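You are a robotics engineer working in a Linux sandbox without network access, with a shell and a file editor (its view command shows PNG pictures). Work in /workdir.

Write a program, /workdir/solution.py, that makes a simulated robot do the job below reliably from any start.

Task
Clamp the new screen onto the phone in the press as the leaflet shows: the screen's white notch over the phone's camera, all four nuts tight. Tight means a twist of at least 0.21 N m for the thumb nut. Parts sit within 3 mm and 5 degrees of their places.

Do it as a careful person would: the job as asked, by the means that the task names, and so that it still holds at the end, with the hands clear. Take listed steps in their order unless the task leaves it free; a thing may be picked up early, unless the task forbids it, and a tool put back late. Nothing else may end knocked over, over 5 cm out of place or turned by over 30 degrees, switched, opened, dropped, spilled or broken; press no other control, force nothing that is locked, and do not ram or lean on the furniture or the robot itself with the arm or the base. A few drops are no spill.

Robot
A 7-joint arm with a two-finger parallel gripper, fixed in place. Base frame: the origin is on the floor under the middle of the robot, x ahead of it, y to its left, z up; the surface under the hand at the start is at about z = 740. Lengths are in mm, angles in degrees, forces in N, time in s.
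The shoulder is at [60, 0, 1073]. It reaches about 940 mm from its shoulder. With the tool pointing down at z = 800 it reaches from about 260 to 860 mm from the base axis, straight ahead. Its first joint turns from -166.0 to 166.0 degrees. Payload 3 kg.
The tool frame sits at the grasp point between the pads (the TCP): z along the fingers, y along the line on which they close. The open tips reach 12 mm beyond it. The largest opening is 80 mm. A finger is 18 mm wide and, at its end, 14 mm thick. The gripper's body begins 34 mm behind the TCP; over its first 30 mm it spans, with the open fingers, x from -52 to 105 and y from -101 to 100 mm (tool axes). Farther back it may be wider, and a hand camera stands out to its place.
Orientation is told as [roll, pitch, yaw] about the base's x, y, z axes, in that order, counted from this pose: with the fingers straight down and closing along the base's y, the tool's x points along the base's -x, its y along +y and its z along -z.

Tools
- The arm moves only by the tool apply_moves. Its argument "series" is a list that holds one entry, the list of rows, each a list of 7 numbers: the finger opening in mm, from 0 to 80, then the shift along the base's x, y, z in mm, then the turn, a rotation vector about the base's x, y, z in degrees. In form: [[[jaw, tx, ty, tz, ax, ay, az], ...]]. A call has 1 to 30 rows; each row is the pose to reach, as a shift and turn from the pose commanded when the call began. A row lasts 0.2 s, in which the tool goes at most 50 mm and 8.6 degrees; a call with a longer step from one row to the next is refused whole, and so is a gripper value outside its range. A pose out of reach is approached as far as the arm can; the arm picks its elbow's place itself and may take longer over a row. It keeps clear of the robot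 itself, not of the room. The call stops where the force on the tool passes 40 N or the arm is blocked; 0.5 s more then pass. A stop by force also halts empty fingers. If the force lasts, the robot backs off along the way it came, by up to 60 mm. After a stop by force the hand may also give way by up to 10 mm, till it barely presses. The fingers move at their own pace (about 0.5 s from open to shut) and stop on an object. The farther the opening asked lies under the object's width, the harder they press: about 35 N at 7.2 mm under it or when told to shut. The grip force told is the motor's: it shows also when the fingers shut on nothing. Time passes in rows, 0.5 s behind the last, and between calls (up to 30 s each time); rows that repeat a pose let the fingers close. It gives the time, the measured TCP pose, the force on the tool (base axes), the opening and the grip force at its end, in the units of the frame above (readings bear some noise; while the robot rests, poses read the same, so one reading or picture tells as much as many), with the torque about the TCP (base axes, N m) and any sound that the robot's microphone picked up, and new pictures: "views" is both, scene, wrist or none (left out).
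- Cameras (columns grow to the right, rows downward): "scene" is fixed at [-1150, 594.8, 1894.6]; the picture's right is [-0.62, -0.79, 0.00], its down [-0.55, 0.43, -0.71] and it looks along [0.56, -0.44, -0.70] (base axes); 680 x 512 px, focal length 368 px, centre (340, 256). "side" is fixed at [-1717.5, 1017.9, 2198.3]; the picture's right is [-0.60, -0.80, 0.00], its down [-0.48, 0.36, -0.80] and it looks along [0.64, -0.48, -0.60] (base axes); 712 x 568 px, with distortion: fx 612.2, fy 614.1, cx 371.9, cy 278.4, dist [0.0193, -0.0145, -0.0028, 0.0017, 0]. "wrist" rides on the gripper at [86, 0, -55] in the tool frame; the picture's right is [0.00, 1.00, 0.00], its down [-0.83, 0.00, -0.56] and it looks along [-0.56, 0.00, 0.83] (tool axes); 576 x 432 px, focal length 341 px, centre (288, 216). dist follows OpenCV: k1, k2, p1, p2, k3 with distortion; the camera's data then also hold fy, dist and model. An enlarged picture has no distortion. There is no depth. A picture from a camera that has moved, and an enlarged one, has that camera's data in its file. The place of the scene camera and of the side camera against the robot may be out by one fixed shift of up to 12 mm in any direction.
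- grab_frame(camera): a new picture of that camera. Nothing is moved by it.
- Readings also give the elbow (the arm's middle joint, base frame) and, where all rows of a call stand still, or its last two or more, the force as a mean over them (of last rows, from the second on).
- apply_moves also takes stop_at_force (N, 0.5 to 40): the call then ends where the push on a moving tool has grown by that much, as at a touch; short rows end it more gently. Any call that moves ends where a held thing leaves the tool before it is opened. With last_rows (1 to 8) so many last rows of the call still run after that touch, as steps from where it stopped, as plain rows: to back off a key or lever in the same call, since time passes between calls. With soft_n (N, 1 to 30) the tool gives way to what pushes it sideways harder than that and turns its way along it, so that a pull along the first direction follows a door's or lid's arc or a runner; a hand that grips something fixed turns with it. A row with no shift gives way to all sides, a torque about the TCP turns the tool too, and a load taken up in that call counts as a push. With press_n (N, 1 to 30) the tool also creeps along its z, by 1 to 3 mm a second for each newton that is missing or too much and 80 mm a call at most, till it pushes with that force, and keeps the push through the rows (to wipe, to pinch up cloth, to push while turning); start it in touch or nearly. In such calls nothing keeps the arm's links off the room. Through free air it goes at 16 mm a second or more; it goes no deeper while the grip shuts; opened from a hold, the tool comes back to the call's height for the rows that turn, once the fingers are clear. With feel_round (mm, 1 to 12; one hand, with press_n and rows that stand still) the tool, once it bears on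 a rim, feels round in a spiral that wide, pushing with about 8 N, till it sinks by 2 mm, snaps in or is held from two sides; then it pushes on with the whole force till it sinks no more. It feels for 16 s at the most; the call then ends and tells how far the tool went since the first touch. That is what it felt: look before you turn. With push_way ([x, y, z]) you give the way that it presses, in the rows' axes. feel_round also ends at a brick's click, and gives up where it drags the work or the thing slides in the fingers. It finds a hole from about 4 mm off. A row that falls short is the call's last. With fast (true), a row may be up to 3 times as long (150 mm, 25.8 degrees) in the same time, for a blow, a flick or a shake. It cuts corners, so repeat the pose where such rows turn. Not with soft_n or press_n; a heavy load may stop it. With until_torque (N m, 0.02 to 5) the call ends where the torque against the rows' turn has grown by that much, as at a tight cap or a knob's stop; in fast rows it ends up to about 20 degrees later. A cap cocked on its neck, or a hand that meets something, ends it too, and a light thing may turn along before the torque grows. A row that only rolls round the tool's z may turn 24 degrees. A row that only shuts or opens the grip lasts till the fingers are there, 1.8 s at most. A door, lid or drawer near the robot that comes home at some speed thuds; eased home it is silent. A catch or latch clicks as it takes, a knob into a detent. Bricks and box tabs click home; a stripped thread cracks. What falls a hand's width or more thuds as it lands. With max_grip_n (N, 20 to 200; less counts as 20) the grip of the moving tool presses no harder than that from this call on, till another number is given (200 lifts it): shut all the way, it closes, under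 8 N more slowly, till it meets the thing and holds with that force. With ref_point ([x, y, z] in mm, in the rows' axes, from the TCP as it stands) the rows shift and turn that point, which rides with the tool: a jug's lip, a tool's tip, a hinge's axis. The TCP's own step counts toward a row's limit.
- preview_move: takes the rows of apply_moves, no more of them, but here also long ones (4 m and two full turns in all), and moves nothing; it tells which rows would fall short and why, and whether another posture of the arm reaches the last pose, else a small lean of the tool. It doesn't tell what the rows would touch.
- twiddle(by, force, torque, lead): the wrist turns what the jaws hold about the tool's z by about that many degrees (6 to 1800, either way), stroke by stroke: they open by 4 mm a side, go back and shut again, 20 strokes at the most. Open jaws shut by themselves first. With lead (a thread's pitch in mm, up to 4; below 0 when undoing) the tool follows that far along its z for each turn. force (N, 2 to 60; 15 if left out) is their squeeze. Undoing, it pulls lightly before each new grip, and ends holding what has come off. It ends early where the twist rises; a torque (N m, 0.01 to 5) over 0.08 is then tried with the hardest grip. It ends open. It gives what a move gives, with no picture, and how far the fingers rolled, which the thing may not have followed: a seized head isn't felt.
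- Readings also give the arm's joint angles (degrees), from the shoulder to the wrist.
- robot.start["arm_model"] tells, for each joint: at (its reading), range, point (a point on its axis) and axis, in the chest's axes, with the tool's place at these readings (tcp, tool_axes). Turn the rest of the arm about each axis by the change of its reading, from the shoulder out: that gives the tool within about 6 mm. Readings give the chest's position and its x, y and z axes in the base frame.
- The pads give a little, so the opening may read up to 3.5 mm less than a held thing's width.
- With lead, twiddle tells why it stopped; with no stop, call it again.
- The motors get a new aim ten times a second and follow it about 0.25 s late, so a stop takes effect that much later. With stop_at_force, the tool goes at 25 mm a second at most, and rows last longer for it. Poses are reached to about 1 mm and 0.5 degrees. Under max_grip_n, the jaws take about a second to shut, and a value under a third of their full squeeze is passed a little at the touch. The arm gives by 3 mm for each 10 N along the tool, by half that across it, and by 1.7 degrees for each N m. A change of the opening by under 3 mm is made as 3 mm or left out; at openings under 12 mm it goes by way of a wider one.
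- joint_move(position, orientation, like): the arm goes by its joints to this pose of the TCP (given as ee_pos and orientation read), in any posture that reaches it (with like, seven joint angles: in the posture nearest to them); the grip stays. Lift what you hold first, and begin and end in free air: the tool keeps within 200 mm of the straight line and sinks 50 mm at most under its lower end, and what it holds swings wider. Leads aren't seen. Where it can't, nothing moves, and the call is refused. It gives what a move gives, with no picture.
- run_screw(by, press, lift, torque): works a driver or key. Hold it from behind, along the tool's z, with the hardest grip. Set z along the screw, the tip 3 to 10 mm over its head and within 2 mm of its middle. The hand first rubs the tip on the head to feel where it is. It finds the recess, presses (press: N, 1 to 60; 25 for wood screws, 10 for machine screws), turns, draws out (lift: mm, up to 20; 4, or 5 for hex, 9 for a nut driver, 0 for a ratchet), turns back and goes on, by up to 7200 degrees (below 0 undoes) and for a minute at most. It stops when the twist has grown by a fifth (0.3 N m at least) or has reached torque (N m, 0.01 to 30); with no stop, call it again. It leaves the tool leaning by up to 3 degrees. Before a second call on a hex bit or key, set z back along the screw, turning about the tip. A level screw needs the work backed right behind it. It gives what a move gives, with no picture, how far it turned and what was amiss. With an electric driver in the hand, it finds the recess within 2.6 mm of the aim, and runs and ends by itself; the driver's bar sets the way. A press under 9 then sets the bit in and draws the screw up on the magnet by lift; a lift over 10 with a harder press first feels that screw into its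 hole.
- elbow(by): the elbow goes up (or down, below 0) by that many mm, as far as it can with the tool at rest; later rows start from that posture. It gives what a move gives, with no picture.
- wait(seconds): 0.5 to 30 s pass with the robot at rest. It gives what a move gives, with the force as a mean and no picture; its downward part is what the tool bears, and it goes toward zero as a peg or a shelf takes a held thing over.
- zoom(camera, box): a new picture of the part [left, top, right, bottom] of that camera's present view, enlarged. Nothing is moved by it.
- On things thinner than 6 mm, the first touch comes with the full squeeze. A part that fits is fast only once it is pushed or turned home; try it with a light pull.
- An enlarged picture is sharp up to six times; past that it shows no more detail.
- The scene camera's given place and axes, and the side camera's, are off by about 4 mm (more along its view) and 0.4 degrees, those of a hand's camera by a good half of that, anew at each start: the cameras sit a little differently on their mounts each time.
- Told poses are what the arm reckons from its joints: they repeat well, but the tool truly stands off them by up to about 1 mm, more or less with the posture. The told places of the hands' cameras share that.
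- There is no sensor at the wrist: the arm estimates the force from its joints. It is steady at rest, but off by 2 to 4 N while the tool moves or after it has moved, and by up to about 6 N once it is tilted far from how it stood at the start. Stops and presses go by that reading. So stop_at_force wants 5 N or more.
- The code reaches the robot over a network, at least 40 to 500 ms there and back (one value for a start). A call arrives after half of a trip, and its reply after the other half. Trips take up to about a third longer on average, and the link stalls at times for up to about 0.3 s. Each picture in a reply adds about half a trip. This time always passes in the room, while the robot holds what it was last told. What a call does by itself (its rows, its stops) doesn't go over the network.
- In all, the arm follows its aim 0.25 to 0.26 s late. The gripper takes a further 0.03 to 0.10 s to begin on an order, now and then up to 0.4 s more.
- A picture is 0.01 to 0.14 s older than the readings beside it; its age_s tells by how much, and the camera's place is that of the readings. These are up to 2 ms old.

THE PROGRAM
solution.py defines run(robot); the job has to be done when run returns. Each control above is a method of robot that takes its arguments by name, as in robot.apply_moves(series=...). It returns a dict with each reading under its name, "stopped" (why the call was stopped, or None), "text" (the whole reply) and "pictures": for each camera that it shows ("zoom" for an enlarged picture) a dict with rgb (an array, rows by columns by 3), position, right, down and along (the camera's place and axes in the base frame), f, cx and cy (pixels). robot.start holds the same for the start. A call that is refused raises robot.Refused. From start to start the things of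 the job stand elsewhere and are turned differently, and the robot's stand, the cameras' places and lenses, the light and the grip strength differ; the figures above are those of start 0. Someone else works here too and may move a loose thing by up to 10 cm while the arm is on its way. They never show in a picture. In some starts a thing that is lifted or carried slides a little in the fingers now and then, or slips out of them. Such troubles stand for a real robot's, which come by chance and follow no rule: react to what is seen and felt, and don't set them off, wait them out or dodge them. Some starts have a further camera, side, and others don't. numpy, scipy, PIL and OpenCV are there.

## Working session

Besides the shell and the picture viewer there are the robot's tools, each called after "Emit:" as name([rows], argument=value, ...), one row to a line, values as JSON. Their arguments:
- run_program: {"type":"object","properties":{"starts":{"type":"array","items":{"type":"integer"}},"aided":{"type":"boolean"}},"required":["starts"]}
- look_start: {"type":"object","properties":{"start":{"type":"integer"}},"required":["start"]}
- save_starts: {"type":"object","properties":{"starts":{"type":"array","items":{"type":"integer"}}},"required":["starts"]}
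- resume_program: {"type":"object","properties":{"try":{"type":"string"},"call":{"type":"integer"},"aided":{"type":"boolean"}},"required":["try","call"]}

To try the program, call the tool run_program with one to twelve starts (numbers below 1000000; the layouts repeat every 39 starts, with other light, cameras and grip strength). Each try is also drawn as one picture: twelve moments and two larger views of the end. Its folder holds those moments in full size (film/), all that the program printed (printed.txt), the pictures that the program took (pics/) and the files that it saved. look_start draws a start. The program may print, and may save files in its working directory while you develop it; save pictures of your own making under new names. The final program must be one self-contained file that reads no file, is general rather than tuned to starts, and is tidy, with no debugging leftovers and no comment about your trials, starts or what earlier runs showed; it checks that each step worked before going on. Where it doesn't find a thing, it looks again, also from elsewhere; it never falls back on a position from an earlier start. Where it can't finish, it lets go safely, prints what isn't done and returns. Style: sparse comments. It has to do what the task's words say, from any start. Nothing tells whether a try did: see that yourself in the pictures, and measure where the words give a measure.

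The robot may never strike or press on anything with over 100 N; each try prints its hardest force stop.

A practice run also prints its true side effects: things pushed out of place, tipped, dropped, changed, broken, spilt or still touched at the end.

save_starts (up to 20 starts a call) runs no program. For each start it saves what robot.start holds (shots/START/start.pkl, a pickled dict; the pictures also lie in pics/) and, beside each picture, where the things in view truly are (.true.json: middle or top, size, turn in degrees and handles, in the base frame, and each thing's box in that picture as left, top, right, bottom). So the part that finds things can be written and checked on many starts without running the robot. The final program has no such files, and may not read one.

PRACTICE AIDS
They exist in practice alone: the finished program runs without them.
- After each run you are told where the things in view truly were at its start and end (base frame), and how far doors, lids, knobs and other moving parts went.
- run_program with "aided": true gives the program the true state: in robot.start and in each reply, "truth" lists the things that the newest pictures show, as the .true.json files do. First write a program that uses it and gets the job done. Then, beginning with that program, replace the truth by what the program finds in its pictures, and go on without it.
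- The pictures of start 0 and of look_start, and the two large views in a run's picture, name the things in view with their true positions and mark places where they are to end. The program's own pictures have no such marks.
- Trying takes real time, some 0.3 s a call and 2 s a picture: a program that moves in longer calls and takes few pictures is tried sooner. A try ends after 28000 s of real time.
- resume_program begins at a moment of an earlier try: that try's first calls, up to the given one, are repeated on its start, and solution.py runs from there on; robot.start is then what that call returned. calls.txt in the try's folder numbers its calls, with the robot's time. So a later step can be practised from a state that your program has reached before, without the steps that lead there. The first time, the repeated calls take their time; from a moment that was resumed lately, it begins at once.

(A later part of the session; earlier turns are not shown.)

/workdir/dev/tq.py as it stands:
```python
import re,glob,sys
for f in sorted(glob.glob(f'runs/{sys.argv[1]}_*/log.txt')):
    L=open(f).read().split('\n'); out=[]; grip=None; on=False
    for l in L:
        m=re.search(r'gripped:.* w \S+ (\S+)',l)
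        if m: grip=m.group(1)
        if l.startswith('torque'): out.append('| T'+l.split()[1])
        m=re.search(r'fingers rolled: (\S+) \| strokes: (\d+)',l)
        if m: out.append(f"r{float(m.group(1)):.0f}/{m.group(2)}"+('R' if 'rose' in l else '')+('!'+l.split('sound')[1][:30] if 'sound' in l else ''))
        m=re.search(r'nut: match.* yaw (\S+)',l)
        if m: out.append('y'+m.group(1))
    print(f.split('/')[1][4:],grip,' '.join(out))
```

```bash
cd /workdir && cp tmp/final_051.py solution.py && md5sum solution.py runs/051_start38/solution.py && grep -n -B9 -A6 "passed its lim" runs/052_start38/log.txt | cut -c1-230; python3 dev/tq.py 052; grep -n "twist rose\|fingers rolled" runs/052_start38/log.txt | tail -9 | cut -c1-260; grep -h -B3 -A2 "passed its lim" runs/0{34,35,37,46}_*/log.txt | cut -c1-200
```

```text
3128c9eca1571a85024e5f10da796f4d  solution.py
3128c9eca1571a85024e5f10da796f4d  runs/051_start38/solution.py
62-246.2   held: match 0.99 at [652.93 225.82 817.  ] moved [ 0.26 -0.12  0.62] [ 0.08 -0.22 -0.06] err [-0.07 -0.18  1.  ] yaw -10 tilt 0 #38
63-246.2   base: match 0.80 at [653.08 225.96 773.39] moved [ 0.14  0.07 -0.85] [-0.    0.    0.06] err [ 0.08 -0.04  0.39] yaw -10 tilt 0 #39
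64-252.0   seated: off [-0.49  0.36  0.1 ] [ 0.06 -0.31 -0.1 ] F [0.4, 0.8, 1.0] w 53.1 25.3 q7 -131.8 
65-256.0   check: match 0.99 at [652.56 225.87 769.48] moved [-0.52 -0.09  1.09] [ 0.23  0.04 -0.23] err [ 0.56 -0.13  1.48] yaw -10 tilt 0 #40
66-saved state6.pkl 256.0
67-262.7 parts: nut[437, -215, 754]0.96 nut[438, -126, 754]0.93 bridge[550, -65, 763]0.86 pad[663, -94, 752]0.97 nut[625, -210, 754]0.95 nut[597, -149, 754]0.92 bridge[573, 18, 763]0.87
68-262.7 PLAN press pad cost 3.2 tips [0. 0. 2.] pitch 0 tilt 0 open 64 twist 93 wd 532
69-269.3   hover: match 1.00 at [662.18 -93.97 752.31] moved [-0.41 -0.32  0.55] [0.   0.   0.02] err [0.18 0.03 1.31] yaw 84 tilt 0 #42
70-274.2   down: off [-0.38 -0.23 -0.01] [-0.11 -0.09 -0.09] F [-0.6, 0.6, 0.9] w 64.1 0.2 q7 -85.7 
71:276.2     stop: stopped in row 2: the force on the tool passed its limit at 40 N (the readings are from after the stop); the c [661.8, -93.9, 761.8] [-0.6, -0.9, 0.5]
72:276.2   gripped: off [-0.38  0.07  0.49] [-0.11 -0.09 -0.09] F [-0.6, -0.9, 0.5] w 53.9 24.8 q7 -85.6 stopped in row 2: the force on the tool passed its limit at 40 N (the 
73-283.9   held: match 1.00 at [653.4  226.04 819.67] moved [ 0.3  -0.15  0.56] [-0.   -0.14 -0.09] err [-0.6   0.04  0.67] yaw -9 tilt 0 #43
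74-283.9   base: match 0.88 at [652.75 225.92 774.25] moved [-0.33 -0.04  0.85] [ 0.    0.   -0.06] err [-0.25 -0.08  1.25] yaw -10 tilt 0 #44
75-290.1   seated: off [ 0.13 -0.34 -0.18] [-0.02 -0.23 -0.24] F [-0.3, 0.6, 2.4] w 53.9 24.5 q7 27.6 
76-294.3   check: match 1.00 at [653.62 226.23 775.44] moved [0.87 0.32 0.19] [ 0.   -0.28 -0.2 ] err [-0.38  0.23  1.44] yaw -10 tilt 0 #45
77-saved state7.pkl 294.3
78-298.1 parts: nut[437, -215, 754]0.96 nut[438, -126, 754]0.93 nut[625, -210, 754]0.95 nut[597, -150, 754]0.95 bridge[550, -65, 763]0.92 bridge[573, 18, 763]0.80
start38 25.2 r300/3 y-110 r1160/7 y178 r711/6R y-173 r300/3 y115 r1160/7 y36 r700/6R y58 r300/3 y166 r1150/7 y104 r723/6R y101 r300/3 y-112 r1160/7 y170 r674/6R y-169 y101 r30/2R y-168 r31/2R y58 r41/2R y-172 r22/2R y94 r90/2 y-177 r90/2 y40 r90/2 y-178 r90/2
181:1134.8 ee_pos: [619.4, 188.3, 806.4] | orientation: [0.4, 0.1, 47.5] | torque: [0.03, 0.13, 0.08] | gripper_width: 40.0 | stops so far: 1, the hardest at 40 N | fingers rolled: 674.0 | strokes: 6 | stopped: the twist at the wrist rose to the torque asked f
188:1163.2 ee_pos: [685.8, 261.7, 806.5] | orientation: [-0.1, -0.2, 116.7] | torque: [0.02, 0.09, 0.13] | gripper_width: 42.3 | stops so far: 1, the hardest at 40 N | fingers rolled: 30.0 | strokes: 2 | stopped: the twist at the wrist rose to the torque asked
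192:1184.5 ee_pos: [618.8, 188.8, 805.4] | orientation: [0.0, 0.1, 145.8] | torque: [0.03, -0.08, 0.12] | gripper_width: 42.0 | stops so far: 1, the hardest at 40 N | fingers rolled: 31.0 | strokes: 2 | stopped: the twist at the wrist rose to the torque asked 
196:1207.1 ee_pos: [634.4, 271.7, 806.2] | orientation: [-0.1, -0.3, 150.4] | torque: [-0.05, -0.07, 0.1] | gripper_width: 42.6 | stops so far: 1, the hardest at 40 N | fingers rolled: 41.0 | strokes: 2 | stopped: the twist at the wrist rose to the torque aske
200:1228.0 ee_pos: [670.2, 179.6, 806.6] | orientation: [0.0, 0.0, 115.5] | torque: [-0.07, -0.18, 0.07] | gripper_width: 42.3 | stops so far: 1, the hardest at 40 N | fingers rolled: 22.0 | strokes: 2 | stopped: the twist at the wrist rose to the torque asked
204:1243.5 ee_pos: [685.4, 261.8, 805.8] | orientation: [-0.1, 0.0, 62.9] | torque: [0.03, 0.08, -0.08] | gripper_width: 41.5 | stops so far: 1, the hardest at 40 N | fingers rolled: 90.0 | strokes: 2
208:1259.3 ee_pos: [618.9, 189.4, 805.6] | orientation: [0.1, 0.0, 58.7] | torque: [0.01, -0.03, 0.11] | gripper_width: 41.5 | stops so far: 1, the hardest at 40 N | fingers rolled: 90.0 | strokes: 2
212:1276.1 ee_pos: [634.3, 271.9, 806.0] | orientation: [0.0, -0.1, 65.1] | torque: [-0.11, 0.07, 0.18] | gripper_width: 40.3 | stops so far: 1, the hardest at 40 N | fingers rolled: 90.0 | strokes: 2
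216:1292.2 ee_pos: [669.6, 179.2, 806.5] | orientation: [-0.3, 0.0, 56.4] | torque: [-0.02, 0.12, 0.13] | gripper_width: 41.8 | stops so far: 1, the hardest at 40 N | fingers rolled: 90.0 | strokes: 2
1038.4   gripped: off [-0.17  0.19 -0.57] [-0.1   0.02  0.01] F [1.0, 1.0, 2.1] w 25.5 29.7 q7 -25.3 
1044.8   held: match 0.96 at [561.74  21.65 823.3 ] moved [-0.    0.67  0.34] [-0.13  0.29 -0.  ] err [-0.26  0.65  1.3 ] yaw -35 tilt 0 #84
1044.8   base: match 0.91 at [590.79  60.65 774.63] moved [-0.28  0.36  0.25] [-0.    0.    0.13] err [-0.21 -0.35  1.63] yaw 175 tilt 0 #85
1050.7     stop: stopped in row 13: the force on the tool passed its limit at 40 N (the readings are from after the stop); the  [560.5, 20.5, 812.5] [1.8, 0.8, 1.1]
1050.7   seated: off [-0.41  0.07 -0.02] [ 0.01 -0.1  -0.25] F [1.8, 0.8, 1.1] w 25.5 29.0 q7 -28.1 stopped in row 13: the force on the tool passed its limit at 40 N (the
1068.4 ee_pos: [560.8, 20.8, 811.7] | orientation: [0.3, -0.3, -85.5] | torque: [-0.12, 0.13, 0.05] | gripper_width: 40.7 | stops so far: 1, the hardest at 40 N | fingers rolled: 300.0 | strokes: 3
1071.3   check: match 1.00 at [561.01  21.46 805.08] moved [-0.18  0.36 -1.05] [0.01 0.08 0.  ] err [0.01 0.46 1.08] yaw 27 tilt 0 #86
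--
1087.9   gripped: off [ 0.15  0.32 -0.09] [-0.  0. -0.] F [0.4, -0.5, 1.4] w 26.3 41.2 q7 -11.0 
1096.7   held: match 0.89 at [210.74 389.09 821.59] moved [-0.26  0.27 -0.11] [-0.04 -0.25 -0.  ] err [-0.26  2.09  0.59] yaw -111 tilt 0 #86
1096.7   base: match 0.72 at [249.05 419.61 774.3 ] moved [-0.33 -0.26  0.79] [ 0.   -0.    0.28] err [0.05 1.61 1.3 ] yaw -19 tilt 0 #87
1102.9     stop: stopped in row 14: the force on the tool passed its limit at 40 N (the readings are from after the stop); the  [210.5, 388.8, 812.8] [0.5, -2.2, 1.4]
1102.9   seated: off [-0.33  0.39 -0.3 ] [-0.04 -0.24  0.07] F [0.5, -2.2, 1.4] w 26.2 41.2 q7 -17.3 stopped in row 14: the force on the tool passed its limit at 40 N (the
1121.9 ee_pos: [210.7, 387.4, 812.0] | orientation: [0.0, 0.2, -19.1] | torque: [0.07, 0.11, 0.13] | gripper_width: 41.4 | stops so far: 1, the hardest at 40 N | fingers rolled: 300.0 | strokes: 3
1124.9   check: match 1.00 at [210.99 388.46 805.  ] moved [ 0.25  0.05 -0.8 ] [-0.18 -0.05 -0.  ] err [-0.01  1.46  1.  ] yaw -49 tilt 0 #88
--
471.2   gripped: off [ 0.04 -0.14  0.36] [-0.17 -0.25 -0.01] F [-1.0, -1.1, -2.1] w 27.1 34.5 q7 -43.2 
479.1   held: match 0.85 at [405.87 571.87 822.51] moved [-0.59  1.04 -0.03] [-0.21 -0.17 -0.  ] err [-0.13  1.87  1.51] yaw 18 tilt 0 #70
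479.1   base: match 0.80 at [357.51 580.78 774.21] moved [-0.14 -0.02 -0.02] [-0.   -0.    0.11] err [-0.49  0.78  1.21] yaw -133 tilt 0 #71
484.2     stop: stopped in row 13: the force on the tool passed its limit at 40 N (the readings are from after the stop); the  [406.6, 569.8, 813.6] [-0.8, -0.4, -0.9]
484.2   seated: off [-0.05 -0.18  0.21] [-0.63  0.12 -0.03] F [-0.8, -0.4, -0.9] w 27.1 34.0 q7 -18.1 stopped in row 13: the force on the tool passed its limit at 40 N (the
502.8 ee_pos: [406.0, 569.8, 812.1] | orientation: [-0.6, -0.3, -53.0] | torque: [0.24, 0.1, -0.3] | gripper_width: 42.4 | stops so far: 1, the hardest at 40 N | fingers rolled: 300.0 | strokes: 3
505.6   check: match 1.00 at [406.01 570.83 805.01] moved [ 0.04 -0.34 -0.7 ] [-0.07  0.1  -0.  ] err [0.01 1.83 1.01] yaw 77 tilt 0 #72
--
660.7 PLAN thumb nut cost 0.9 tips [0.  0.  2.5] pitch 0 tilt 0 open 42 twist 24 wd 266
666.1   hover: match 0.98 at [383.38 -80.01 753.9 ] moved [ 0.44  0.19 -0.02] [-0.  0.  0.] err [-1.62 -0.01  0.9 ] yaw -108 tilt 0 #73
671.8   down: off [ 0.72 -0.29  0.2 ] [-0.02  0.1  -0.03] F [-0.8, 0.0, 0.4] w 42.6 0.1 q7 -23.5 
672.8     stop: stopped in row 1: the force on the tool passed its limit at 40 N (the readings are from after the stop); the c [383.9, -80.2, 761.4] [-1.1, -0.2, -0.2]
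672.8   gripped: off [ 0.52 -0.19  0.5 ] [ 0.   -0.   -0.03] F [-1.1, -0.2, -0.2] w 26.2 21.1 q7 -23.5 stopped in row 1: the force on the tool passed its limit at 40 N (the 
679.7   held: match 0.94 at [584.65  41.17 822.08] moved [ 0.   -0.13  0.17] [-0.16  0.08 -0.  ] err [-1.35 -0.83  0.08] yaw -89 tilt 0 #74
679.7   base: match 0.84 at [550.82  78.2  773.45] moved [-0.64 -0.15 -0.11] [-0.    0.    0.16] err [-1.18 -0.8   0.45] yaw -171 tilt 0 #75
--
238.8 parts: nut[632, 312, 754]0.96 nut[561, 223, 754]0.90 nut[416, 397, 754]0.90 pad[542, 467, 752]0.88 nut[368, 261, 754]0.85 bridge[513, 328, 763]0.85 screen[130, 689, 755]0.82 bridge[158, 462, 762
238.8 PLAN phone cost inf
238.8 ASIDE [ 32.54 -83.91   0.  ] top True tilt 156 cost 5.7 at [187.68 824.6  770.34]
250.6     stop: stopped in row 4: the force on the tool passed its limit at 40 N (the readings are from after the stop); the c [187.7, 824.4, 769.9] [-1.0, 2.0, -0.3]
256.8   drawn: off [-1.62  0.51 -0.64] [ 0.09 -0.11  0.16] F [-1.1, 5.8, 6.8] w 0.2 0.2 q7 8.1 
262.4 parts: nut[632, 312, 754]0.96 nut[561, 223, 754]0.90 nut[416, 397, 754]0.90 pad[542, 467, 752]0.88 nut[368, 261, 754]0.85 bridge[513, 328, 763]0.85 bridge[158, 462, 762]0.98/7 phone[212, 764, 75
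```

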